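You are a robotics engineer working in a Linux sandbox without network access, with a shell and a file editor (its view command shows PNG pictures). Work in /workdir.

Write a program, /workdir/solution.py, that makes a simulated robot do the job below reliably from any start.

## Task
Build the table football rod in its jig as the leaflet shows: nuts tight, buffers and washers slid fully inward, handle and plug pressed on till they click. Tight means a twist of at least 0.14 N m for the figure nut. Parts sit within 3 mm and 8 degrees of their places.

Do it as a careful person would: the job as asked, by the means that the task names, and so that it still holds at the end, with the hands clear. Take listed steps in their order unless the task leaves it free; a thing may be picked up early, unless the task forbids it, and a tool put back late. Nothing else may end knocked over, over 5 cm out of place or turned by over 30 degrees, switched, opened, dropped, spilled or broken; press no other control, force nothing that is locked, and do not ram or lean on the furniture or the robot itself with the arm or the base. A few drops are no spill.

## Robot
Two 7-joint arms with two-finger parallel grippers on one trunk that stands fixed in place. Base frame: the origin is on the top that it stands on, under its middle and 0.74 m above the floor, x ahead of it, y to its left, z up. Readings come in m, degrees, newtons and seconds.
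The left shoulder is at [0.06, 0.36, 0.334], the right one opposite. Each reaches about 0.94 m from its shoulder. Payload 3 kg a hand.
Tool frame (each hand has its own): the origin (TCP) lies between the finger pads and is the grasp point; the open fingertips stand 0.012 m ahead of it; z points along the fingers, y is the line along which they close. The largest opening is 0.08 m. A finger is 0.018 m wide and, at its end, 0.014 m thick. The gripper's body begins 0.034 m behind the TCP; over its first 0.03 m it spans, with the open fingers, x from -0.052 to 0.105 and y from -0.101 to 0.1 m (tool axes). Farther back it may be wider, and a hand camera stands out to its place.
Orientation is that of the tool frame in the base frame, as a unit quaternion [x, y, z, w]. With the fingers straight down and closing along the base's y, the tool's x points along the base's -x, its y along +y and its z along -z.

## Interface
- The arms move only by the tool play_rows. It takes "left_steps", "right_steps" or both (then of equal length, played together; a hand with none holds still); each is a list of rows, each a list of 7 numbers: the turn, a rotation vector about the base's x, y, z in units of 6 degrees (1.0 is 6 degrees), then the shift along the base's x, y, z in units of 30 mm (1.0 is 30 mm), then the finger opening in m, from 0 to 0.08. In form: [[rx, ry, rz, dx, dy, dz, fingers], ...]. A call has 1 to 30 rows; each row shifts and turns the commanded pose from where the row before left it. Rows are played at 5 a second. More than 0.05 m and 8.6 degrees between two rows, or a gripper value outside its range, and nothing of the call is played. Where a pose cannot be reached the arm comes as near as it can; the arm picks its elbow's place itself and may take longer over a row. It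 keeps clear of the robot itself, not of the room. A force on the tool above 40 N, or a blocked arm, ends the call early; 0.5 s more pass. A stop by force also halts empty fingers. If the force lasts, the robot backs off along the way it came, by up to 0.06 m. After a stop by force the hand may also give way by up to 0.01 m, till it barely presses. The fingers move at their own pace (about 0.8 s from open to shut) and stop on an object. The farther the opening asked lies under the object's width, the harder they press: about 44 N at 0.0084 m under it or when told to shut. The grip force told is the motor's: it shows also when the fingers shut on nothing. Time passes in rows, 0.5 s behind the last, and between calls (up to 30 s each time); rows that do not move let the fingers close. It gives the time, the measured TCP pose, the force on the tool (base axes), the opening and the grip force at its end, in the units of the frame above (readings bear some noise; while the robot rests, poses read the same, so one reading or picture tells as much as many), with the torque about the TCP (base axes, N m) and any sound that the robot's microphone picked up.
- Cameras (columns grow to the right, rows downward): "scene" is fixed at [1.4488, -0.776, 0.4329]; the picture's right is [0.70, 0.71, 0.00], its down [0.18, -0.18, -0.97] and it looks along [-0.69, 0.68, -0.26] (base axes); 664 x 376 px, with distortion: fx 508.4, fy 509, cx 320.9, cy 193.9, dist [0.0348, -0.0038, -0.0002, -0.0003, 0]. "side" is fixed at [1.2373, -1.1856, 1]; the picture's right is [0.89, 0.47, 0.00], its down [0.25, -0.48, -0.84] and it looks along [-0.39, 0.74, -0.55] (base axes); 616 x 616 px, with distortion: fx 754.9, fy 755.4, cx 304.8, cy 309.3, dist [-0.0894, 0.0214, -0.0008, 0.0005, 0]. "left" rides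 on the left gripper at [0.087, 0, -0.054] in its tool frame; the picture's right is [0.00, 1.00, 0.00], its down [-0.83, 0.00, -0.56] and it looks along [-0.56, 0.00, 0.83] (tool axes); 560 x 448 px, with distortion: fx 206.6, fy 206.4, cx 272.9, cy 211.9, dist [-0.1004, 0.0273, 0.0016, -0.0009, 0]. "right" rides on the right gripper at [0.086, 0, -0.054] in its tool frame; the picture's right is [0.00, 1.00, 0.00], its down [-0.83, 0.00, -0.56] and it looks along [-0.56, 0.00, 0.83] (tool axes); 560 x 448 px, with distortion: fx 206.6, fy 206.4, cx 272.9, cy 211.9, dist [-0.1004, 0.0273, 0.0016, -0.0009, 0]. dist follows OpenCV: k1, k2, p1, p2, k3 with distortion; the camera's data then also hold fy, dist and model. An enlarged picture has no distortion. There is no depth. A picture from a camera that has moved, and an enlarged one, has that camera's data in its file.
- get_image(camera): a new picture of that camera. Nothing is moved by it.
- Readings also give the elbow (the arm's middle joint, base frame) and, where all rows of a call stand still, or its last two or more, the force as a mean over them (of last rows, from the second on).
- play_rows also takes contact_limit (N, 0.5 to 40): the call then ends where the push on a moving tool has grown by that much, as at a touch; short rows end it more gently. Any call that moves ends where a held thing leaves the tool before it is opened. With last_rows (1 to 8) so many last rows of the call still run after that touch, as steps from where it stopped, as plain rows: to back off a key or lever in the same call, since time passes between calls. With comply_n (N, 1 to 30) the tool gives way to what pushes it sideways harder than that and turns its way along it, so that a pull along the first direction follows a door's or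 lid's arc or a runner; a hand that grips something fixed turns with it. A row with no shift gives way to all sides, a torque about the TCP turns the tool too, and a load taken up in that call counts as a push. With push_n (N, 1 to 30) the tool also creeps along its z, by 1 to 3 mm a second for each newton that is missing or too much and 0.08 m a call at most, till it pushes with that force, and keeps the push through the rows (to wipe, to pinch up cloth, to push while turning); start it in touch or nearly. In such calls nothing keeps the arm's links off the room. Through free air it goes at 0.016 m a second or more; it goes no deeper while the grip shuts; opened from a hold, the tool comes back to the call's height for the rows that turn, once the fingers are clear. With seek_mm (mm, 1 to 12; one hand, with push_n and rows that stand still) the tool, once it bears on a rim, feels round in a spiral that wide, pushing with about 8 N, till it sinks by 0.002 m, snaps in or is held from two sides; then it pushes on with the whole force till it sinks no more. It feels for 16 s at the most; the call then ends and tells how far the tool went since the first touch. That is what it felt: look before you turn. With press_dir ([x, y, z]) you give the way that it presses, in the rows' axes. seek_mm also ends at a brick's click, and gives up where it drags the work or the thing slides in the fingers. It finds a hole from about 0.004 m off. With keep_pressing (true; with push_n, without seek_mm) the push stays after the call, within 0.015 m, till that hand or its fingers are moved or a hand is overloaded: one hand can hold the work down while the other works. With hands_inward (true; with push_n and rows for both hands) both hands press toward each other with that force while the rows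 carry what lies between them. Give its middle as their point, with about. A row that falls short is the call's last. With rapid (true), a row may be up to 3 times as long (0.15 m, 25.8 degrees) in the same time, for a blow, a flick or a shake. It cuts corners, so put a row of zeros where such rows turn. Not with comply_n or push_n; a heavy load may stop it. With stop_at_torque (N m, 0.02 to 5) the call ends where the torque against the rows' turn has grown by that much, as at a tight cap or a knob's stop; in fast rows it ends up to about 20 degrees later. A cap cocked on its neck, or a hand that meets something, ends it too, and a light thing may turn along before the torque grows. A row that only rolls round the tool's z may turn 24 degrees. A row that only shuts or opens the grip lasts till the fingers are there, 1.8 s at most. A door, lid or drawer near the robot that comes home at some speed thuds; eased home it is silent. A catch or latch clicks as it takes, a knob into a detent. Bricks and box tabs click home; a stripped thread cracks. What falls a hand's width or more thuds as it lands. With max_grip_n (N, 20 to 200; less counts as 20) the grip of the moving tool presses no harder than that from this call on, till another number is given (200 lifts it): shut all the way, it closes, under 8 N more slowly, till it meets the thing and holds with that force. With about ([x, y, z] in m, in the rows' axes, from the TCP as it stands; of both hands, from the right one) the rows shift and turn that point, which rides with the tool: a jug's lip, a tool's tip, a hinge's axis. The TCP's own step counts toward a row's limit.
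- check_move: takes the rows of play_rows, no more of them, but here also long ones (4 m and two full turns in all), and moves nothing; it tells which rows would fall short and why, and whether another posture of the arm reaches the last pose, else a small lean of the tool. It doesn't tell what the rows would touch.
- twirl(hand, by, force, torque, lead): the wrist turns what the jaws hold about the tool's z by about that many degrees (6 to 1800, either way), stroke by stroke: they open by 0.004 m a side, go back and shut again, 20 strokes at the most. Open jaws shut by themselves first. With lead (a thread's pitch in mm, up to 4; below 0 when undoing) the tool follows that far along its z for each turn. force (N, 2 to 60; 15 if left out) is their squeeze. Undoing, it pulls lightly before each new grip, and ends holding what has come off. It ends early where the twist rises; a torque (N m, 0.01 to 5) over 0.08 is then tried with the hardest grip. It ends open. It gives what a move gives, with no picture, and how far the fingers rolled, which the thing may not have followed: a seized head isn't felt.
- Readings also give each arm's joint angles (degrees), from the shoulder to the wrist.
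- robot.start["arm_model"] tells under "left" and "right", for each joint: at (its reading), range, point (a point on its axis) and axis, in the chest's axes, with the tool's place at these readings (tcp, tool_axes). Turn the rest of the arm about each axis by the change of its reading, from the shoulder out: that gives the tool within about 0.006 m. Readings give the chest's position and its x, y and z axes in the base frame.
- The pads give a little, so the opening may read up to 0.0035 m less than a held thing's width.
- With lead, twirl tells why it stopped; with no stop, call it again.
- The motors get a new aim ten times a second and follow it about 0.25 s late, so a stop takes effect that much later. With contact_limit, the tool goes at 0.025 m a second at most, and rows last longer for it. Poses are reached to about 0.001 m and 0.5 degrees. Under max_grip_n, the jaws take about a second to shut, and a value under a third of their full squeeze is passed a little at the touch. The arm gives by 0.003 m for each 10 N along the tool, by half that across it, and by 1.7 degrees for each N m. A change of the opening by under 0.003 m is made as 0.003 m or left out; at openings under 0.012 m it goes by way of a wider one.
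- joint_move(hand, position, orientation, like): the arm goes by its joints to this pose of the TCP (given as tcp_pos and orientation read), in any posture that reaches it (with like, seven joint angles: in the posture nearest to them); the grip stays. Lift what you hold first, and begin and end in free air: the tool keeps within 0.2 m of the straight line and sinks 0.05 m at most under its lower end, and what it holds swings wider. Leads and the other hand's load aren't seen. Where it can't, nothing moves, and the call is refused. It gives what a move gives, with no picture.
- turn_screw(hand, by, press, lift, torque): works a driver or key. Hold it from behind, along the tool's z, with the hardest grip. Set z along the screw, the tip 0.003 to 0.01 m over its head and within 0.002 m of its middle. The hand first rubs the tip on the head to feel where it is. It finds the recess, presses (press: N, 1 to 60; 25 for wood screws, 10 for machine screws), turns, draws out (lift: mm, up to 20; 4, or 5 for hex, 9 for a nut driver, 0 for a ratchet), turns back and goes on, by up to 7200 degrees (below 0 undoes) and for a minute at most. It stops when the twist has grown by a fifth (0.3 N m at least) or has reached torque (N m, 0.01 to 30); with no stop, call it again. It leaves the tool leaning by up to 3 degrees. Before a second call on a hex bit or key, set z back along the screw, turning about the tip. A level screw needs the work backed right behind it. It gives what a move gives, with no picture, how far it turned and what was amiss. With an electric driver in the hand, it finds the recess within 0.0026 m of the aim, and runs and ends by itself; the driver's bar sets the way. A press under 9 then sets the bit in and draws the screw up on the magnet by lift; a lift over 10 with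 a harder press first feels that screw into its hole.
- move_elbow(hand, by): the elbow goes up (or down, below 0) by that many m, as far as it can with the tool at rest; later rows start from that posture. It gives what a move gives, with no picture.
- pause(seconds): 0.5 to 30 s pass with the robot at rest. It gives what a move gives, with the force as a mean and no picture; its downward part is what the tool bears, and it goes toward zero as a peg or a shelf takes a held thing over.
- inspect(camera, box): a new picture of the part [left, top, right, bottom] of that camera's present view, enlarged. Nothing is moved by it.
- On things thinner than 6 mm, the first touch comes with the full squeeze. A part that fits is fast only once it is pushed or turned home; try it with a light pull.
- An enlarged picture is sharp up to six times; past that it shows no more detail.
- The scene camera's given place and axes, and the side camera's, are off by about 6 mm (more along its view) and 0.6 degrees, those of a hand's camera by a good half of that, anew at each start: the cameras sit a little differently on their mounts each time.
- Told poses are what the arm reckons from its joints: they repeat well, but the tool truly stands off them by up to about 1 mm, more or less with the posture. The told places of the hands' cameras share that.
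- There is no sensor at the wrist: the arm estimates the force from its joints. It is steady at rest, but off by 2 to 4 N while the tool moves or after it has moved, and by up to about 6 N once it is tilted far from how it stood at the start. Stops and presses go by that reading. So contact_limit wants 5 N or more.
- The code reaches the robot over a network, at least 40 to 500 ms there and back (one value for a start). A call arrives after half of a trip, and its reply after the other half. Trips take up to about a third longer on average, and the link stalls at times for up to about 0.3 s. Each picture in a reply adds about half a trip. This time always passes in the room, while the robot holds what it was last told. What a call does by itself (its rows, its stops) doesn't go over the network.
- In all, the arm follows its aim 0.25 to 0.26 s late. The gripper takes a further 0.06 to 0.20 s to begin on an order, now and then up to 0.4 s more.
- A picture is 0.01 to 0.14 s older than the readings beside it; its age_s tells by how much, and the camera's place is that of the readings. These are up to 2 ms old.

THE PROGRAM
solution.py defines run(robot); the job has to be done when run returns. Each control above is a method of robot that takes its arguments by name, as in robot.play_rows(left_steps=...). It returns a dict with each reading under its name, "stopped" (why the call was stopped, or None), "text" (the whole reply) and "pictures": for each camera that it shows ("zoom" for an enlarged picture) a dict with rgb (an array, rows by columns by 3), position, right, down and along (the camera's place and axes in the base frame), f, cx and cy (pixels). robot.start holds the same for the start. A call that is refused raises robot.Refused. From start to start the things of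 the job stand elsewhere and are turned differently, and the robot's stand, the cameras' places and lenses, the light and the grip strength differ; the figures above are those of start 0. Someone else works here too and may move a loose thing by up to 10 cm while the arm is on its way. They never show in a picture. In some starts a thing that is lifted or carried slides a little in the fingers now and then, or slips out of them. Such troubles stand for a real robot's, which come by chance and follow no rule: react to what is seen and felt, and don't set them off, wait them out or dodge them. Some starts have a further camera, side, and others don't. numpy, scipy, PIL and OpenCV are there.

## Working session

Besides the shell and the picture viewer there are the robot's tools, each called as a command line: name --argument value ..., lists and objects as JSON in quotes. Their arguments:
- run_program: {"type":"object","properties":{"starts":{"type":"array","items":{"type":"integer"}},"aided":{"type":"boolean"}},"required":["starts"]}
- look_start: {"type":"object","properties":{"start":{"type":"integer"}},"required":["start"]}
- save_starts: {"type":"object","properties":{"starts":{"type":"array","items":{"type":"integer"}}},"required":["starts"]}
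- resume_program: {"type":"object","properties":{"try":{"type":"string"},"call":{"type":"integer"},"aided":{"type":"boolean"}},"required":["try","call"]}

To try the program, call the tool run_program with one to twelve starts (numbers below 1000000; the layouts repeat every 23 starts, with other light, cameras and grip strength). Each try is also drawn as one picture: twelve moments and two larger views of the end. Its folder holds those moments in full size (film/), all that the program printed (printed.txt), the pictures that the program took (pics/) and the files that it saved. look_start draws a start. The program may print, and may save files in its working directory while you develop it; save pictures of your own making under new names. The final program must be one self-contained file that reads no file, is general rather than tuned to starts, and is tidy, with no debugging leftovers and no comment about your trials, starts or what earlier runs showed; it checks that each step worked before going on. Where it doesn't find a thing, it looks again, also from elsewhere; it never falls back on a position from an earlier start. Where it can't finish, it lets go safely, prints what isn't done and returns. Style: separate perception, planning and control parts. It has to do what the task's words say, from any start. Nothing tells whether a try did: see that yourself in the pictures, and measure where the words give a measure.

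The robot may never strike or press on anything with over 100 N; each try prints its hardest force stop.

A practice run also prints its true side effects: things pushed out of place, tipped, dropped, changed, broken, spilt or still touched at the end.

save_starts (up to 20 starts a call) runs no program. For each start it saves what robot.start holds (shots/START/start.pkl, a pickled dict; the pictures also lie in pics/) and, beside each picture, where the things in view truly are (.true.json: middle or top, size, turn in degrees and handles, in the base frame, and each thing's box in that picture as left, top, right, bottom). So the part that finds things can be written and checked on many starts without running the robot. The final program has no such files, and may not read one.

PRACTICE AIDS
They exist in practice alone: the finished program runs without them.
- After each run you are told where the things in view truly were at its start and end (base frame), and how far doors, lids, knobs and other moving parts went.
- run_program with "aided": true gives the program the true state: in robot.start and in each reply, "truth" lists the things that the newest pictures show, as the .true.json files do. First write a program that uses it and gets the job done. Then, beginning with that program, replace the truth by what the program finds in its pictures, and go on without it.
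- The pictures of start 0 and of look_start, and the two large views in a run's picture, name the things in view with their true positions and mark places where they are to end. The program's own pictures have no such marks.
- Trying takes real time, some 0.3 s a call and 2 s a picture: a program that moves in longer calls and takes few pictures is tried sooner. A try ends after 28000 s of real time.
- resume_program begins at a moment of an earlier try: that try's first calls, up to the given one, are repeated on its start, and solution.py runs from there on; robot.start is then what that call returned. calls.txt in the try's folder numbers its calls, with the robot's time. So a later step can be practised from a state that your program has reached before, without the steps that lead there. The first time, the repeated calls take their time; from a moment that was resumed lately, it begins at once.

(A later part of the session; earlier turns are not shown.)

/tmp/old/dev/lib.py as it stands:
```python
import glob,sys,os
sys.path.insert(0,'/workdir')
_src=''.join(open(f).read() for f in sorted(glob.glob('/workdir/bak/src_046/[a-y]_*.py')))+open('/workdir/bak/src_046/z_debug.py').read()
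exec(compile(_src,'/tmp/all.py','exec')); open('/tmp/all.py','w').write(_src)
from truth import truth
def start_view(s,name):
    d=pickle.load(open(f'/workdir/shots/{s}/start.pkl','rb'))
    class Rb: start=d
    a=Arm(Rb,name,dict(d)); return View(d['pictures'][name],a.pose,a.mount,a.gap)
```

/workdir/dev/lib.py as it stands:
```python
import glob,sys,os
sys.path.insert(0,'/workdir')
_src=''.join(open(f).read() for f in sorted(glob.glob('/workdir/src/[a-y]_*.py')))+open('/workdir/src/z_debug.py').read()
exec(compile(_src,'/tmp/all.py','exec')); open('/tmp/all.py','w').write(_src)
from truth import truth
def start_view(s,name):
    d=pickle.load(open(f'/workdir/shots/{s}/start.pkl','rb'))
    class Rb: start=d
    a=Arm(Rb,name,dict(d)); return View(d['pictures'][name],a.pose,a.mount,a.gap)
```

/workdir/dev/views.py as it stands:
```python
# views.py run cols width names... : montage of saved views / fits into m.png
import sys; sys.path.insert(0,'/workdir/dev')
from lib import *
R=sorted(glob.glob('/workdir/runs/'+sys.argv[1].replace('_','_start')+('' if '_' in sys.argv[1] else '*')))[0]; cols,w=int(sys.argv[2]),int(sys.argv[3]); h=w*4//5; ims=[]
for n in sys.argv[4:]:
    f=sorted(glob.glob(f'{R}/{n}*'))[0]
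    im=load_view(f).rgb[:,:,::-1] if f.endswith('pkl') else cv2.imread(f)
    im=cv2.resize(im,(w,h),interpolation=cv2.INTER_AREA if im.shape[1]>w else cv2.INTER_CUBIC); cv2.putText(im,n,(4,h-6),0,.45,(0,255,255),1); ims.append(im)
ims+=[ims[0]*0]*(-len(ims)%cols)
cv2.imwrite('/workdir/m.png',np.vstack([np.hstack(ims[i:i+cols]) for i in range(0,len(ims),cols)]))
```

View /workdir/m.png

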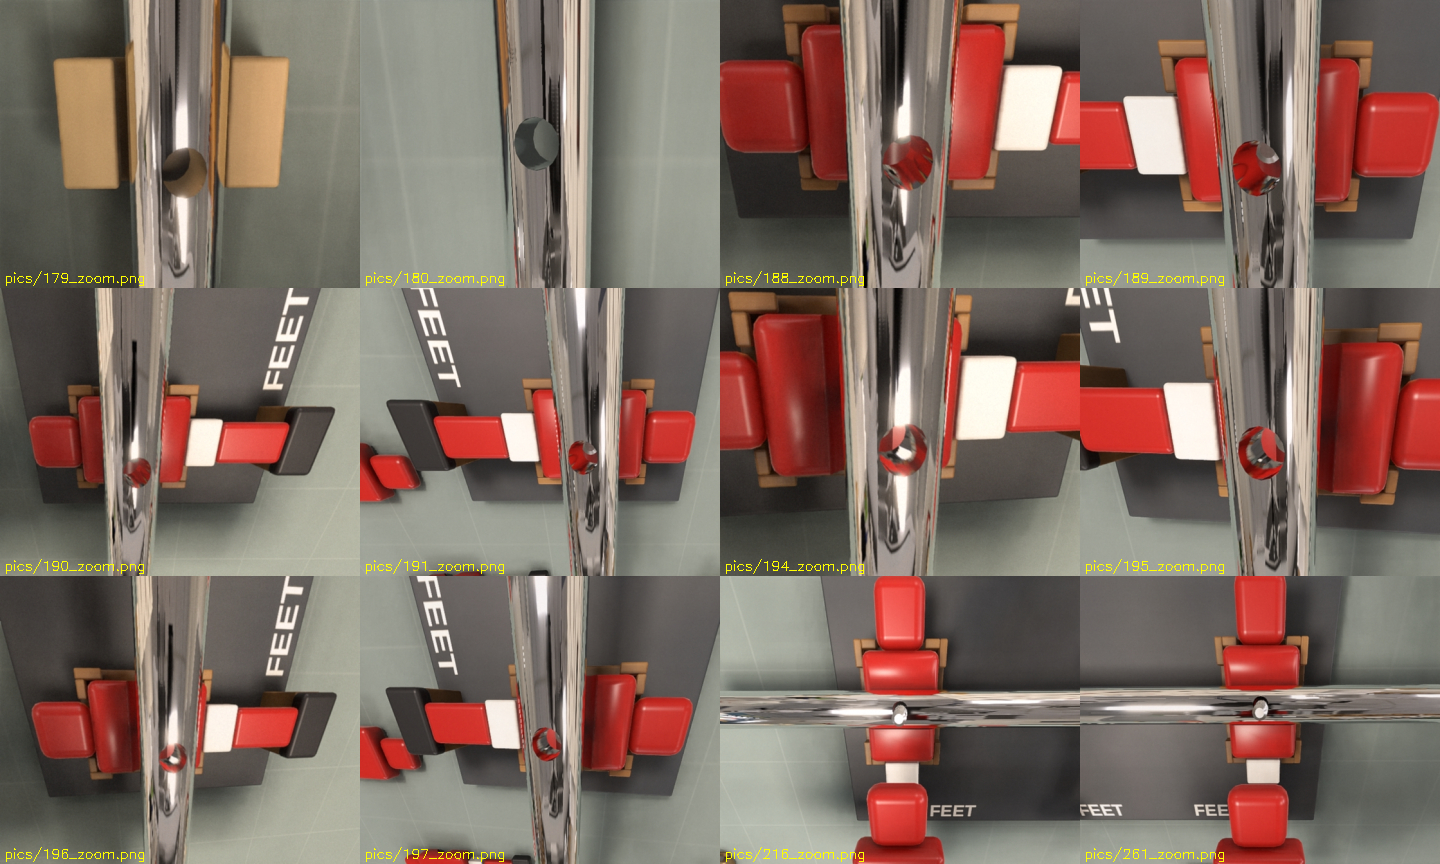

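run_program --starts '[2001,2002,2003,2004,2005,2006,2007,2008,2009,2010,2011,2012]'

```text
start 2001: the program ran to its end; ended at 1454 s after 561 calls; force stops 0; side effects: none; picture: runs/065_start2001/film.png
truly, at the start (base frame, m): figure back middle [0.619, -0.225, 0.028], turned 90.0 degrees; figure front middle [0.644, 0.301, 0.016], turned -94.0 degrees; figure back middle [0.619, -0.155, 0.028], turned 90.0 degrees; figure front middle [0.61, 0.199, 0.016], turned -155.0 degrees; figure back middle [0.619, -0.085, 0.028], turned 90.0 degrees; figure front middle [0.434, 0.351, 0.016], turned -113.0 degrees; football rod middle [0.361, 0.065, 0.035], turned 180.0 degrees; rod buffer middle [0.651, -0.315, 0.022], turned 180.0 degrees; rod washer middle [0.578, -0.315, 0.022], turned 0.0 degrees; rod buffer middle [0.581, 0.445, 0.022], turned 180.0 degrees; rod washer middle [0.579, 0.375, 0.022], turned 0.0 degrees; figure nut middle [0.66, 0.01, 0.014], turned 90.0 degrees; figure nut middle [0.66, 0.06, 0.014], turned 90.0 degrees; figure nut middle [0.66, 0.11, 0.014], turned 90.0 degrees; rod handle middle [0.651, 0.43, 0.025], turned 180.0 degrees; handle plug middle [0.596, 0.081, 0.022], turned -124.0 degrees
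truly, at the end (base frame, m): figure back middle [0.472, -0.156, 0.06], turned 90.0 degrees; figure front middle [0.473, -0.006, 0.062], turned 90.0 degrees; figure back middle [0.472, -0.006, 0.06], turned 90.0 degrees; figure front middle [0.471, -0.156, 0.062], turned 90.0 degrees; figure back middle [0.473, 0.144, 0.06], turned 90.0 degrees; figure front middle [0.473, 0.144, 0.062], turned 89.0 degrees; football rod middle [0.455, 0.048, 0.055], turned 0.0 degrees; rod buffer middle [0.454, -0.185, 0.054], turned 180.0 degrees; rod washer middle [0.454, -0.198, 0.054], turned 0.0 degrees; rod buffer middle [0.455, 0.174, 0.054], turned 180.0 degrees; rod washer middle [0.456, 0.187, 0.054], turned 0.0 degrees; figure nut middle [0.454, -0.156, 0.074], turned 57.0 degrees; figure nut middle [0.455, -0.006, 0.074], turned 64.0 degrees; figure nut middle [0.455, 0.144, 0.074], turned 17.0 degrees; rod handle middle [0.456, 0.353, 0.055], turned -180.0 degrees; handle plug middle [0.456, 0.405, 0.055], turned 180.0 degrees
The rod is built.

start 2002: the program ran to its end; ended at 1518 s after 616 calls; force stops 0; side effects: none; picture: runs/065_start2002/film.png
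truly, at the start (base frame, m): figure back middle [0.619, -0.225, 0.028], turned 90.0 degrees; figure front middle [0.62, 0.165, 0.016], turned 90.0 degrees; figure back middle [0.619, -0.155, 0.028], turned 90.0 degrees; figure front middle [0.551, 0.253, 0.016], turned -86.0 degrees; figure back middle [0.619, -0.085, 0.028], turned 90.0 degrees; figure front middle [0.489, 0.356, 0.016], turned 101.0 degrees; football rod middle [0.361, 0.065, 0.035], turned 180.0 degrees; rod buffer middle [0.651, -0.315, 0.022], turned 180.0 degrees; rod washer middle [0.578, -0.315, 0.022], turned 0.0 degrees; rod buffer middle [0.581, 0.445, 0.022], turned 180.0 degrees; rod washer middle [0.579, 0.375, 0.022], turned 0.0 degrees; figure nut middle [0.66, 0.01, 0.014], turned 90.0 degrees; figure nut middle [0.66, 0.06, 0.014], turned 90.0 degrees; figure nut middle [0.66, 0.11, 0.014], turned 90.0 degrees; rod handle middle [0.651, 0.43, 0.025], turned 180.0 degrees; handle plug middle [0.596, 0.081, 0.022], turned -124.0 degrees
truly, at the end (base frame, m): figure back middle [0.472, -0.156, 0.06], turned 90.0 degrees; figure front middle [0.472, -0.156, 0.062], turned 90.0 degrees; figure back middle [0.472, -0.006, 0.06], turned 90.0 degrees; figure front middle [0.472, -0.006, 0.062], turned 90.0 degrees; figure back middle [0.473, 0.144, 0.06], turned 90.0 degrees; figure front middle [0.472, 0.144, 0.062], turned 90.0 degrees; football rod middle [0.455, 0.048, 0.055], turned 180.0 degrees; rod buffer middle [0.454, -0.185, 0.054], turned 180.0 degrees; rod washer middle [0.454, -0.198, 0.054], turned 0.0 degrees; rod buffer middle [0.455, 0.174, 0.054], turned 180.0 degrees; rod washer middle [0.455, 0.187, 0.054], turned 0.0 degrees; figure nut middle [0.455,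 -0.156, 0.074], turned 61.0 degrees; figure nut middle [0.455, -0.006, 0.074], turned 63.0 degrees; figure nut middle [0.455, 0.144, 0.074], turned 61.0 degrees; rod handle middle [0.455, 0.353, 0.055], turned -180.0 degrees; handle plug middle [0.456, 0.404, 0.054], turned -180.0 degrees
figure back 2: the figure back is not where it was expected
right buffer: a move was stopped: stopped in row 13 (right hand): the held thing left the tool; the commanded pose is now the measured one
The rod is built.

start 2003: the program ran to its end; ended at 1649 s after 607 calls; force stops 0; side effects: none; picture: runs/065_start2003/film.png
truly, at the start (base frame, m): figure back middle [0.62, -0.225, 0.028], turned 90.0 degrees; figure front middle [0.392, 0.295, 0.016], turned 11.0 degrees; figure back middle [0.62, -0.155, 0.028], turned 90.0 degrees; figure front middle [0.657, 0.286, 0.016], turned 139.0 degrees; figure back middle [0.62, -0.085, 0.028], turned 90.0 degrees; figure front middle [0.516, 0.288, 0.016], turned 8.0 degrees; football rod middle [0.361, 0.065, 0.035], turned 180.0 degrees; rod buffer middle [0.651, -0.315, 0.022], turned 180.0 degrees; rod washer middle [0.578, -0.315, 0.022], turned 0.0 degrees; rod buffer middle [0.581, 0.445, 0.022], turned 180.0 degrees; rod washer middle [0.578, 0.375, 0.022], turned 0.0 degrees; figure nut middle [0.66, 0.01, 0.014], turned 90.0 degrees; figure nut middle [0.66, 0.06, 0.014], turned 90.0 degrees; figure nut middle [0.66, 0.11, 0.014], turned 90.0 degrees; rod handle middle [0.651, 0.43, 0.025], turned 180.0 degrees; handle plug middle [0.596, 0.081, 0.022], turned -124.0 degrees
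truly, at the end (base frame, m): figure back middle [0.472, -0.156, 0.06], turned 90.0 degrees; figure front middle [0.472, 0.145, 0.062], turned 89.0 degrees; figure back middle [0.472, -0.006, 0.06], turned 90.0 degrees; figure front middle [0.472, -0.156, 0.062], turned 90.0 degrees; figure back middle [0.472, 0.144, 0.06], turned 90.0 degrees; figure front middle [0.472, -0.006, 0.062], turned 90.0 degrees; football rod middle [0.455, 0.048, 0.055], turned 180.0 degrees; rod buffer middle [0.454, -0.185, 0.054], turned 180.0 degrees; rod washer middle [0.454, -0.199, 0.054], turned 0.0 degrees; rod buffer middle [0.455, 0.175, 0.054], turned 180.0 degrees; rod washer middle [0.455, 0.188, 0.054], turned 0.0 degrees; figure nut middle [0.454, -0.156, 0.074], turned 67.0 degrees; figure nut middle [0.455, -0.006, 0.074], turned 67.0 degrees; figure nut middle [0.455, 0.144, 0.074], turned 67.0 degrees; rod handle middle [0.455, 0.353, 0.055], turned -180.0 degrees; handle plug middle [0.455, 0.405, 0.055], turned -180.0 degrees
figure back 2: the figure back is not where it was expected
The rod is built.

start 2004: the program ran to its end; ended at 1362 s after 548 calls; force stops 0; side effects: none; picture: runs/065_start2004/film.png
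truly, at the start (base frame, m): figure back middle [0.62, -0.225, 0.028], turned 90.0 degrees; figure front middle [0.444, 0.245, 0.016], turned -67.0 degrees; figure back middle [0.62, -0.155, 0.028], turned 90.0 degrees; figure front middle [0.619, 0.199, 0.016], turned 67.0 degrees; figure back middle [0.62, -0.085, 0.028], turned 90.0 degrees; figure front middle [0.63, 0.303, 0.016], turned -87.0 degrees; football rod middle [0.361, 0.065, 0.035], turned 180.0 degrees; rod buffer middle [0.651, -0.315, 0.022], turned 180.0 degrees; rod washer middle [0.578, -0.315, 0.022], turned 0.0 degrees; rod buffer middle [0.581, 0.445, 0.022], turned 180.0 degrees; rod washer middle [0.578, 0.375, 0.022], turned 0.0 degrees; figure nut middle [0.66, 0.01, 0.014], turned 90.0 degrees; figure nut middle [0.66, 0.06, 0.014], turned 90.0 degrees; figure nut middle [0.66, 0.11, 0.014], turned 90.0 degrees; rod handle middle [0.651, 0.43, 0.025], turned 180.0 degrees; handle plug middle [0.596, 0.081, 0.022], turned -124.0 degrees
truly, at the end (base frame, m): figure back middle [0.472, -0.156, 0.06], turned 90.0 degrees; figure front middle [0.472, 0.144, 0.062], turned 90.0 degrees; figure back middle [0.472, -0.006, 0.06], turned 90.0 degrees; figure front middle [0.471, -0.156, 0.062], turned 90.0 degrees; figure back middle [0.472, 0.144, 0.06], turned 90.0 degrees; figure front middle [0.472, -0.006, 0.062], turned 90.0 degrees; football rod middle [0.455, 0.048, 0.055], turned 0.0 degrees; rod buffer middle [0.454, -0.185, 0.054], turned -180.0 degrees; rod washer middle [0.455, -0.198, 0.054], turned 0.0 degrees; rod buffer middle [0.454, 0.174, 0.054], turned 175.0 degrees; rod washer middle [0.455, 0.187, 0.054], turned 4.0 degrees; figure nut middle [0.455, -0.156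, 0.074], turned 60.0 degrees; figure nut middle [0.455, -0.006, 0.074], turned 64.0 degrees; figure nut middle [0.455, 0.144, 0.074], turned 64.0 degrees; rod handle middle [0.454, 0.353, 0.055], turned -180.0 degrees; handle plug middle [0.454, 0.405, 0.055], turned -180.0 degrees
The rod is built.

start 2005: the program ran to its end; ended at 1517 s after 610 calls; force stops 0; side effects: none; picture: runs/065_start2005/film.png
truly, at the start (base frame, m): figure back middle [0.62, -0.225, 0.028], turned 90.0 degrees; figure front middle [0.419, 0.224, 0.016], turned 83.0 degrees; figure back middle [0.62, -0.155, 0.028], turned 90.0 degrees; figure front middle [0.428, 0.318, 0.016], turned -73.0 degrees; figure back middle [0.62, -0.085, 0.028], turned 90.0 degrees; figure front middle [0.574, 0.271, 0.016], turned 167.0 degrees; football rod middle [0.361, 0.065, 0.035], turned 180.0 degrees; rod buffer middle [0.651, -0.315, 0.022], turned 180.0 degrees; rod washer middle [0.578, -0.315, 0.022], turned 0.0 degrees; rod buffer middle [0.581, 0.445, 0.022], turned 180.0 degrees; rod washer middle [0.578, 0.375, 0.022], turned 0.0 degrees; figure nut middle [0.66, 0.01, 0.014], turned 90.0 degrees; figure nut middle [0.66, 0.06, 0.014], turned 90.0 degrees; figure nut middle [0.66, 0.11, 0.014], turned 90.0 degrees; rod handle middle [0.651, 0.43, 0.025], turned 180.0 degrees; handle plug middle [0.596, 0.081, 0.022], turned -124.0 degrees
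truly, at the end (base frame, m): figure back middle [0.472, -0.156, 0.06], turned 90.0 degrees; figure front middle [0.472, -0.006, 0.062], turned 90.0 degrees; figure back middle [0.473, -0.006, 0.06], turned 90.0 degrees; figure front middle [0.473, 0.144, 0.062], turned 90.0 degrees; figure back middle [0.473, 0.144, 0.06], turned 90.0 degrees; figure front middle [0.472, -0.156, 0.062], turned 90.0 degrees; football rod middle [0.455, 0.048, 0.055], turned 180.0 degrees; rod buffer middle [0.454, -0.185, 0.054], turned 180.0 degrees; rod washer middle [0.454, -0.198, 0.054], turned 0.0 degrees; rod buffer middle [0.456, 0.174, 0.054], turned -179.0 degrees; rod washer middle [0.456, 0.187, 0.054], turned 0.0 degrees; figure nut middle [0.454, -0.156, 0.074], turned 57.0 degrees; figure nut middle [0.455, -0.006, 0.074], turned 62.0 degrees; figure nut middle [0.455, 0.144, 0.074], turned 59.0 degrees; rod handle middle [0.457, 0.354, 0.055], turned -180.0 degrees; handle plug middle [0.457, 0.405, 0.054], turned 180.0 degrees
The rod is built.

start 2006: the program ran to its end; ended at 1465 s after 542 calls; force stops 0; side effects: none; picture: runs/065_start2006/film.png
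truly, at the start (base frame, m): figure back middle [0.62, -0.225, 0.028], turned 90.0 degrees; figure front middle [0.629, 0.154, 0.016], turned -88.0 degrees; figure back middle [0.62, -0.155, 0.028], turned 90.0 degrees; figure front middle [0.622, 0.217, 0.016], turned -92.0 degrees; figure back middle [0.62, -0.085, 0.028], turned 90.0 degrees; figure front middle [0.517, 0.313, 0.016], turned -165.0 degrees; football rod middle [0.361, 0.065, 0.035], turned 180.0 degrees; rod buffer middle [0.651, -0.315, 0.022], turned 180.0 degrees; rod washer middle [0.578, -0.315, 0.022], turned 0.0 degrees; rod buffer middle [0.581, 0.445, 0.022], turned 180.0 degrees; rod washer middle [0.578, 0.375, 0.022], turned 0.0 degrees; figure nut middle [0.66, 0.01, 0.014], turned 90.0 degrees; figure nut middle [0.66, 0.06, 0.014], turned 90.0 degrees; figure nut middle [0.66, 0.11, 0.014], turned 90.0 degrees; rod handle middle [0.651, 0.43, 0.025], turned 180.0 degrees; handle plug middle [0.596, 0.081, 0.022], turned -124.0 degrees
truly, at the end (base frame, m): figure back middle [0.472, -0.156, 0.06], turned 90.0 degrees; figure front middle [0.472, -0.156, 0.062], turned 90.0 degrees; figure back middle [0.472, -0.006, 0.06], turned 90.0 degrees; figure front middle [0.472, -0.006, 0.062], turned 90.0 degrees; figure back middle [0.473, 0.144, 0.06], turned 90.0 degrees; figure front middle [0.473, 0.145, 0.062], turned 89.0 degrees; football rod middle [0.455, 0.048, 0.055], turned 180.0 degrees; rod buffer middle [0.454, -0.185, 0.054], turned -180.0 degrees; rod washer middle [0.454, -0.198, 0.054], turned 0.0 degrees; rod buffer middle [0.455, 0.174, 0.054], turned 180.0 degrees; rod washer middle [0.455, 0.187, 0.054], turned 0.0 degrees; figure nut middle [0.454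, -0.156, 0.074], turned 69.0 degrees; figure nut middle [0.455, -0.006, 0.074], turned 68.0 degrees; figure nut middle [0.455, 0.144, 0.074], turned 70.0 degrees; rod handle middle [0.456, 0.354, 0.055], turned -180.0 degrees; handle plug middle [0.456, 0.405, 0.055], turned 180.0 degrees
The rod is built.

start 2007: the program ran to its end; ended at 1519 s after 590 calls; force stops 0; side effects: none; picture: runs/065_start2007/film.png
truly, at the start (base frame, m): figure back middle [0.62, -0.225, 0.028], turned 90.0 degrees; figure front middle [0.62, 0.165, 0.016], turned 90.0 degrees; figure back middle [0.62, -0.155, 0.028], turned 90.0 degrees; figure front middle [0.619, 0.298, 0.016], turned 37.0 degrees; figure back middle [0.62, -0.085, 0.028], turned 90.0 degrees; figure front middle [0.47, 0.262, 0.016], turned 154.0 degrees; football rod middle [0.361, 0.065, 0.035], turned 180.0 degrees; rod buffer middle [0.651, -0.315, 0.022], turned 180.0 degrees; rod washer middle [0.578, -0.315, 0.022], turned 0.0 degrees; rod buffer middle [0.581, 0.445, 0.022], turned 180.0 degrees; rod washer middle [0.578, 0.375, 0.022], turned 0.0 degrees; figure nut middle [0.66, 0.01, 0.014], turned 90.0 degrees; figure nut middle [0.66, 0.06, 0.014], turned 90.0 degrees; figure nut middle [0.66, 0.11, 0.014], turned 90.0 degrees; rod handle middle [0.651, 0.43, 0.025], turned 180.0 degrees; handle plug middle [0.596, 0.081, 0.022], turned -124.0 degrees
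truly, at the end (base frame, m): figure back middle [0.472, -0.156, 0.06], turned 90.0 degrees; figure front middle [0.472, -0.156, 0.062], turned 90.0 degrees; figure back middle [0.472, -0.006, 0.06], turned 90.0 degrees; figure front middle [0.472, 0.145, 0.062], turned 90.0 degrees; figure back middle [0.473, 0.144, 0.06], turned 90.0 degrees; figure front middle [0.472, -0.005, 0.062], turned 90.0 degrees; football rod middle [0.455, 0.048, 0.055], turned 180.0 degrees; rod buffer middle [0.454, -0.185, 0.054], turned 0.0 degrees; rod washer middle [0.454, -0.198, 0.054], turned 0.0 degrees; rod buffer middle [0.455, 0.174, 0.054], turned 180.0 degrees; rod washer middle [0.455, 0.187, 0.054], turned 0.0 degrees; figure nut middle [0.454, -0.156, 0.074], turned 68.0 degrees; figure nut middle [0.455, -0.006, 0.074], turned 68.0 degrees; figure nut middle [0.455, 0.144, 0.074], turned 68.0 degrees; rod handle middle [0.455, 0.354, 0.055], turned -180.0 degrees; handle plug middle [0.455, 0.405, 0.054], turned -180.0 degrees
right buffer: the fingers missed the buffer
The rod is built.

start 2008: the program ran to its end; ended at 1483 s after 564 calls; force stops 0; side effects: none; picture: runs/065_start2008/film.png
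truly, at the start (base frame, m): figure back middle [0.62, -0.225, 0.028], turned 90.0 degrees; figure front middle [0.45, 0.374, 0.016], turned -176.0 degrees; figure back middle [0.62, -0.155, 0.028], turned 90.0 degrees; figure front middle [0.658, 0.184, 0.016], turned 71.0 degrees; figure back middle [0.62, -0.085, 0.028], turned 90.0 degrees; figure front middle [0.659, 0.283, 0.016], turned 133.0 degrees; football rod middle [0.361, 0.065, 0.035], turned 180.0 degrees; rod buffer middle [0.651, -0.315, 0.022], turned 180.0 degrees; rod washer middle [0.578, -0.315, 0.022], turned 0.0 degrees; rod buffer middle [0.581, 0.445, 0.022], turned 180.0 degrees; rod washer middle [0.578, 0.375, 0.022], turned 0.0 degrees; figure nut middle [0.66, 0.01, 0.014], turned 90.0 degrees; figure nut middle [0.66, 0.06, 0.014], turned 90.0 degrees; figure nut middle [0.66, 0.11, 0.014], turned 90.0 degrees; rod handle middle [0.651, 0.43, 0.025], turned 180.0 degrees; handle plug middle [0.596, 0.081, 0.022], turned -124.0 degrees
truly, at the end (base frame, m): figure back middle [0.472, -0.156, 0.06], turned 90.0 degrees; figure front middle [0.473, 0.145, 0.062], turned 89.0 degrees; figure back middle [0.472, -0.006, 0.06], turned 90.0 degrees; figure front middle [0.472, -0.157, 0.062], turned 90.0 degrees; figure back middle [0.473, 0.144, 0.06], turned 90.0 degrees; figure front middle [0.472, -0.006, 0.062], turned 90.0 degrees; football rod middle [0.455, 0.048, 0.055], turned 180.0 degrees; rod buffer middle [0.454, -0.185, 0.054], turned 180.0 degrees; rod washer middle [0.454, -0.198, 0.054], turned 0.0 degrees; rod buffer middle [0.456, 0.174, 0.054], turned 180.0 degrees; rod washer middle [0.456, 0.187, 0.054], turned 0.0 degrees; figure nut middle [0.454, -0.156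, 0.074], turned 65.0 degrees; figure nut middle [0.455, -0.006, 0.074], turned 66.0 degrees; figure nut middle [0.455, 0.144, 0.074], turned 64.0 degrees; rod handle middle [0.456, 0.353, 0.055], turned -180.0 degrees; handle plug middle [0.457, 0.405, 0.055], turned 180.0 degrees
The rod is built.

start 2009: the program ran to its end; ended at 1531 s after 596 calls; force stops 0; side effects: none; picture: runs/065_start2009/film.png
truly, at the start (base frame, m): figure back middle [0.619, -0.225, 0.028], turned 90.0 degrees; figure front middle [0.62, 0.165, 0.016], turned 90.0 degrees; figure back middle [0.619, -0.155, 0.028], turned 90.0 degrees; figure front middle [0.627, 0.235, 0.016], turned -79.0 degrees; figure back middle [0.619, -0.085, 0.028], turned 90.0 degrees; figure front middle [0.46, 0.222, 0.016], turned 104.0 degrees; football rod middle [0.361, 0.065, 0.035], turned 180.0 degrees; rod buffer middle [0.651, -0.315, 0.022], turned 180.0 degrees; rod washer middle [0.578, -0.315, 0.022], turned 0.0 degrees; rod buffer middle [0.581, 0.445, 0.022], turned 180.0 degrees; rod washer middle [0.579, 0.375, 0.022], turned 0.0 degrees; figure nut middle [0.66, 0.01, 0.014], turned 90.0 degrees; figure nut middle [0.66, 0.06, 0.014], turned 90.0 degrees; figure nut middle [0.66, 0.11, 0.014], turned 90.0 degrees; rod handle middle [0.651, 0.43, 0.025], turned 180.0 degrees; handle plug middle [0.596, 0.081, 0.022], turned -124.0 degrees
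truly, at the end (base frame, m): figure back middle [0.472, 0.144, 0.06], turned 90.0 degrees; figure front middle [0.471, -0.155, 0.062], turned 91.0 degrees; figure back middle [0.472, -0.156, 0.06], turned 90.0 degrees; figure front middle [0.472, -0.006, 0.062], turned 90.0 degrees; figure back middle [0.472, -0.006, 0.06], turned 90.0 degrees; figure front middle [0.471, 0.144, 0.062], turned 90.0 degrees; football rod middle [0.454, 0.048, 0.055], turned -180.0 degrees; rod buffer middle [0.454, -0.186, 0.054], turned 180.0 degrees; rod washer middle [0.454, -0.199, 0.054], turned 0.0 degrees; rod buffer middle [0.454, 0.174, 0.054], turned -180.0 degrees; rod washer middle [0.454, 0.188, 0.054], turned 0.0 degrees; figure nut middle [0.454, -0.156, 0.074], turned 64.0 degrees; figure nut middle [0.454, -0.006, 0.074], turned 64.0 degrees; figure nut middle [0.454, 0.144, 0.074], turned 64.0 degrees; rod handle middle [0.454, 0.353, 0.055], turned -180.0 degrees; handle plug middle [0.454, 0.404, 0.055], turned -180.0 degrees
figure back 1: the figure back is not where it was expected
The rod is built.

start 2010: the program ran to its end; ended at 1567 s after 574 calls; force stops 0; side effects: none; picture: runs/065_start2010/film.png
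truly, at the start (base frame, m): figure back middle [0.619, -0.225, 0.028], turned 90.0 degrees; figure front middle [0.62, 0.165, 0.016], turned 90.0 degrees; figure back middle [0.619, -0.155, 0.028], turned 90.0 degrees; figure front middle [0.429, 0.396, 0.016], turned -94.0 degrees; figure back middle [0.619, -0.085, 0.028], turned 90.0 degrees; figure front middle [0.499, 0.308, 0.016], turned -128.0 degrees; football rod middle [0.361, 0.065, 0.035], turned 180.0 degrees; rod buffer middle [0.651, -0.315, 0.022], turned 180.0 degrees; rod washer middle [0.578, -0.315, 0.022], turned 0.0 degrees; rod buffer middle [0.581, 0.445, 0.022], turned 180.0 degrees; rod washer middle [0.579, 0.375, 0.022], turned 0.0 degrees; figure nut middle [0.66, 0.01, 0.014], turned 90.0 degrees; figure nut middle [0.66, 0.06, 0.014], turned 90.0 degrees; figure nut middle [0.66, 0.11, 0.014], turned 90.0 degrees; rod handle middle [0.651, 0.43, 0.025], turned 180.0 degrees; handle plug middle [0.596, 0.081, 0.022], turned -124.0 degrees
truly, at the end (base frame, m): figure back middle [0.472, -0.156, 0.06], turned 90.0 degrees; figure front middle [0.471, -0.156, 0.062], turned 90.0 degrees; figure back middle [0.472, -0.006, 0.06], turned 90.0 degrees; figure front middle [0.472, 0.144, 0.062], turned 91.0 degrees; figure back middle [0.473, 0.144, 0.06], turned 90.0 degrees; figure front middle [0.472, -0.006, 0.062], turned 90.0 degrees; football rod middle [0.455, 0.048, 0.055], turned 180.0 degrees; rod buffer middle [0.454, -0.185, 0.054], turned 180.0 degrees; rod washer middle [0.454, -0.198, 0.054], turned 0.0 degrees; rod buffer middle [0.455, 0.174, 0.054], turned 180.0 degrees; rod washer middle [0.455, 0.187, 0.054], turned 0.0 degrees; figure nut middle [0.454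, -0.156, 0.074], turned 59.0 degrees; figure nut middle [0.455, -0.006, 0.074], turned 62.0 degrees; figure nut middle [0.455, 0.144, 0.074], turned 63.0 degrees; rod handle middle [0.456, 0.353, 0.055], turned -180.0 degrees; handle plug middle [0.456, 0.404, 0.054], turned 180.0 degrees
The rod is built.

start 2011: the program ran to its end; ended at 1395 s after 554 calls; force stops 0; side effects: none; picture: runs/065_start2011/film.png
truly, at the start (base frame, m): figure back middle [0.62, -0.225, 0.028], turned 90.0 degrees; figure front middle [0.556, 0.34, 0.016], turned -88.0 degrees; figure back middle [0.62, -0.155, 0.028], turned 90.0 degrees; figure front middle [0.657, 0.294, 0.016], turned 6.0 degrees; figure back middle [0.62, -0.085, 0.028], turned 90.0 degrees; figure front middle [0.452, 0.248, 0.016], turned -59.0 degrees; football rod middle [0.361, 0.065, 0.035], turned 180.0 degrees; rod buffer middle [0.651, -0.315, 0.022], turned 180.0 degrees; rod washer middle [0.578, -0.315, 0.022], turned 0.0 degrees; rod buffer middle [0.581, 0.445, 0.022], turned 180.0 degrees; rod washer middle [0.578, 0.375, 0.022], turned 0.0 degrees; figure nut middle [0.66, 0.01, 0.014], turned 90.0 degrees; figure nut middle [0.66, 0.06, 0.014], turned 90.0 degrees; figure nut middle [0.66, 0.11, 0.014], turned 90.0 degrees; rod handle middle [0.651, 0.43, 0.025], turned 180.0 degrees; handle plug middle [0.596, 0.081, 0.022], turned -124.0 degrees
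truly, at the end (base frame, m): figure back middle [0.472, -0.156, 0.06], turned 90.0 degrees; figure front middle [0.472, 0.145, 0.062], turned 90.0 degrees; figure back middle [0.472, -0.006, 0.06], turned 90.0 degrees; figure front middle [0.472, -0.006, 0.062], turned 90.0 degrees; figure back middle [0.473, 0.144, 0.06], turned 90.0 degrees; figure front middle [0.472, -0.157, 0.062], turned 89.0 degrees; football rod middle [0.455, 0.048, 0.055], turned 180.0 degrees; rod buffer middle [0.454, -0.185, 0.054], turned 180.0 degrees; rod washer middle [0.454, -0.198, 0.054], turned 0.0 degrees; rod buffer middle [0.455, 0.175, 0.054], turned 180.0 degrees; rod washer middle [0.455, 0.188, 0.054], turned 0.0 degrees; figure nut middle [0.454, -0.156, 0.074], turned 61.0 degrees; figure nut middle [0.455, -0.006, 0.074], turned 68.0 degrees; figure nut middle [0.455, 0.144, 0.074], turned 68.0 degrees; rod handle middle [0.456, 0.353, 0.055], turned -180.0 degrees; handle plug middle [0.456, 0.405, 0.054], turned -180.0 degrees
The rod is built.

start 2012: the program ran to its end; ended at 1378 s after 553 calls; force stops 0; side effects: none; picture: runs/065_start2012/film.png
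truly, at the start (base frame, m): figure back middle [0.619, -0.225, 0.028], turned 90.0 degrees; figure front middle [0.532, 0.327, 0.016], turned -87.0 degrees; figure back middle [0.619, -0.155, 0.028], turned 90.0 degrees; figure front middle [0.562, 0.228, 0.016], turned -97.0 degrees; figure back middle [0.619, -0.085, 0.028], turned 90.0 degrees; figure front middle [0.4, 0.293, 0.016], turned 15.0 degrees; football rod middle [0.361, 0.065, 0.035], turned 180.0 degrees; rod buffer middle [0.651, -0.315, 0.022], turned 180.0 degrees; rod washer middle [0.578, -0.315, 0.022], turned 0.0 degrees; rod buffer middle [0.581, 0.445, 0.022], turned 180.0 degrees; rod washer middle [0.579, 0.375, 0.022], turned 0.0 degrees; figure nut middle [0.66, 0.01, 0.014], turned 90.0 degrees; figure nut middle [0.66, 0.06, 0.014], turned 90.0 degrees; figure nut middle [0.66, 0.11, 0.014], turned 90.0 degrees; rod handle middle [0.651, 0.43, 0.025], turned 180.0 degrees; handle plug middle [0.596, 0.081, 0.022], turned -124.0 degrees
truly, at the end (base frame, m): figure back middle [0.472, -0.156, 0.06], turned 90.0 degrees; figure front middle [0.472, -0.006, 0.062], turned 90.0 degrees; figure back middle [0.472, -0.006, 0.06], turned 90.0 degrees; figure front middle [0.471, -0.155, 0.062], turned 90.0 degrees; figure back middle [0.472, 0.144, 0.06], turned 90.0 degrees; figure front middle [0.472, 0.144, 0.062], turned 89.0 degrees; football rod middle [0.455, 0.048, 0.055], turned 180.0 degrees; rod buffer middle [0.454, -0.185, 0.054], turned -180.0 degrees; rod washer middle [0.454, -0.198, 0.054], turned 0.0 degrees; rod buffer middle [0.455, 0.174, 0.054], turned 180.0 degrees; rod washer middle [0.455, 0.187, 0.054], turned 0.0 degrees; figure nut middle [0.454,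 -0.156, 0.074], turned 59.0 degrees; figure nut middle [0.455, -0.006, 0.074], turned 63.0 degrees; figure nut middle [0.455, 0.144, 0.074], turned 59.0 degrees; rod handle middle [0.455, 0.353, 0.055], turned -180.0 degrees; handle plug middle [0.455, 0.405, 0.055], turned -180.0 degrees
The rod is built.
```

```bash
cd /workdir; for r in 065_start2001 065_start2002 064_start1016 064_start1020 064_start1015; do echo "== $r"; grep -n -B1 twirl runs/$r/calls.txt | grep -v '^--' | awk '{t=$2; if($4=="twirl") printf "%s(%.0fs) ", $1, t-p; p=t} END{print ""}' | sed 's/[0-9]*://g'; done; ls runs/065_start2004/pics | grep png | tail -8 | tr '\n' ' '; grep -l "twirl" runs/*/printed.txt | tail -5; grep -h -i "twirl" $(grep -l twirl runs/*/printed.txt | tail -2) | cut -c1-330 | head -14
```

```text
== 065_start2001
268(65s) 271(62s) 274(33s) 277(12s) 301(63s) 304(61s) 307(34s) 310(12s) 332(63s) 335(60s) 338(35s) 341(12s) 
== 065_start2002
289(66s) 292(62s) 295(33s) 298(12s) 322(64s) 325(60s) 328(34s) 331(12s) 353(64s) 356(60s) 359(35s) 362(12s) 
== 064_start1016
271(65s) 274(61s) 277(33s) 280(12s) 304(64s) 307(61s) 310(33s) 313(12s) 335(64s) 338(61s) 341(35s) 344(12s) 
== 064_start1020
249(66s) 252(61s) 255(33s) 258(12s) 282(63s) 285(60s) 288(34s) 291(12s) 313(63s) 316(61s) 319(32s) 322(12s) 
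== 064_start1015
250(65s) 253(61s) 256(33s) 259(12s) 283(63s) 286(61s) 289(34s) 292(12s) 314(63s) 317(60s) 320(34s) 323(12s) 
551_zoom.png 553_zoom.png 558_zoom.png 565_zoom.png 568_zoom.png 582_zoom.png 590_zoom.png 596_zoom.png runs/022_start2/printed.txt
runs/024_start2/printed.txt
runs/035_start2/printed.txt
runs/036_start2/printed.txt
runs/037_start3/printed.txt
   [285 twirl t=625.8] fingers rolled: 1100.0 | strokes: 7
   [288 twirl t=689.7] fingers rolled: 900.0 | strokes: 6
   [291 twirl t=725.4] fingers rolled: 184.0 | strokes: 4 | stopped: the twist at the wrist rose to the torque asked for
   [294 twirl t=739.6] fingers rolled: 2.0 | strokes: 2 | stopped: the twist at the wrist rose to the torque asked for
   [317 twirl t=843.3] fingers rolled: 1080.0 | strokes: 7
   [320 twirl t=906.5] fingers rolled: 900.0 | strokes: 6
   [323 twirl t=943.5] fingers rolled: 206.0 | strokes: 4 | stopped: the twist at the wrist rose to the torque asked for
   [326 twirl t=957.3] fingers rolled: 2.0 | strokes: 2 | stopped: the twist at the wrist rose to the torque asked for
   [347 twirl t=1056.6] fingers rolled: 1070.0 | strokes: 7
   [350 twirl t=1120.1] fingers rolled: 900.0 | strokes: 6
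   [353 twirl t=1156.8] fingers rolled: 206.0 | strokes: 4 | stopped: the twist at the wrist rose to the torque asked for
   [356 twirl t=1171.4] fingers rolled: 2.0 | strokes: 2 | stopped: the twist at the wrist rose to the torque asked for
   [248 twirl t=469.4] fingers rolled: 1100.0 | strokes: 7
   [251 twirl t=533.1] fingers rolled: 900.0 | strokes: 6
```

```bash
cd /workdir && python3 dev/views.py 065_2004 3 440 pics/590_zoom.png pics/596_zoom.png pics/582_zoom.png && cp m.png m1.png && python3 - <<'EOF'
import cv2,numpy as np
a=cv2.imread('/workdir/m1.png'); f=cv2.imread('/workdir/runs/065_start2004/film.png')[600:]
f=cv2.resize(f,(a.shape[1],f.shape[0]*a.shape[1]//f.shape[1])); cv2.imwrite('/workdir/m.png',np.vstack([a,f]))
EOF
```

```text
(no output)
```

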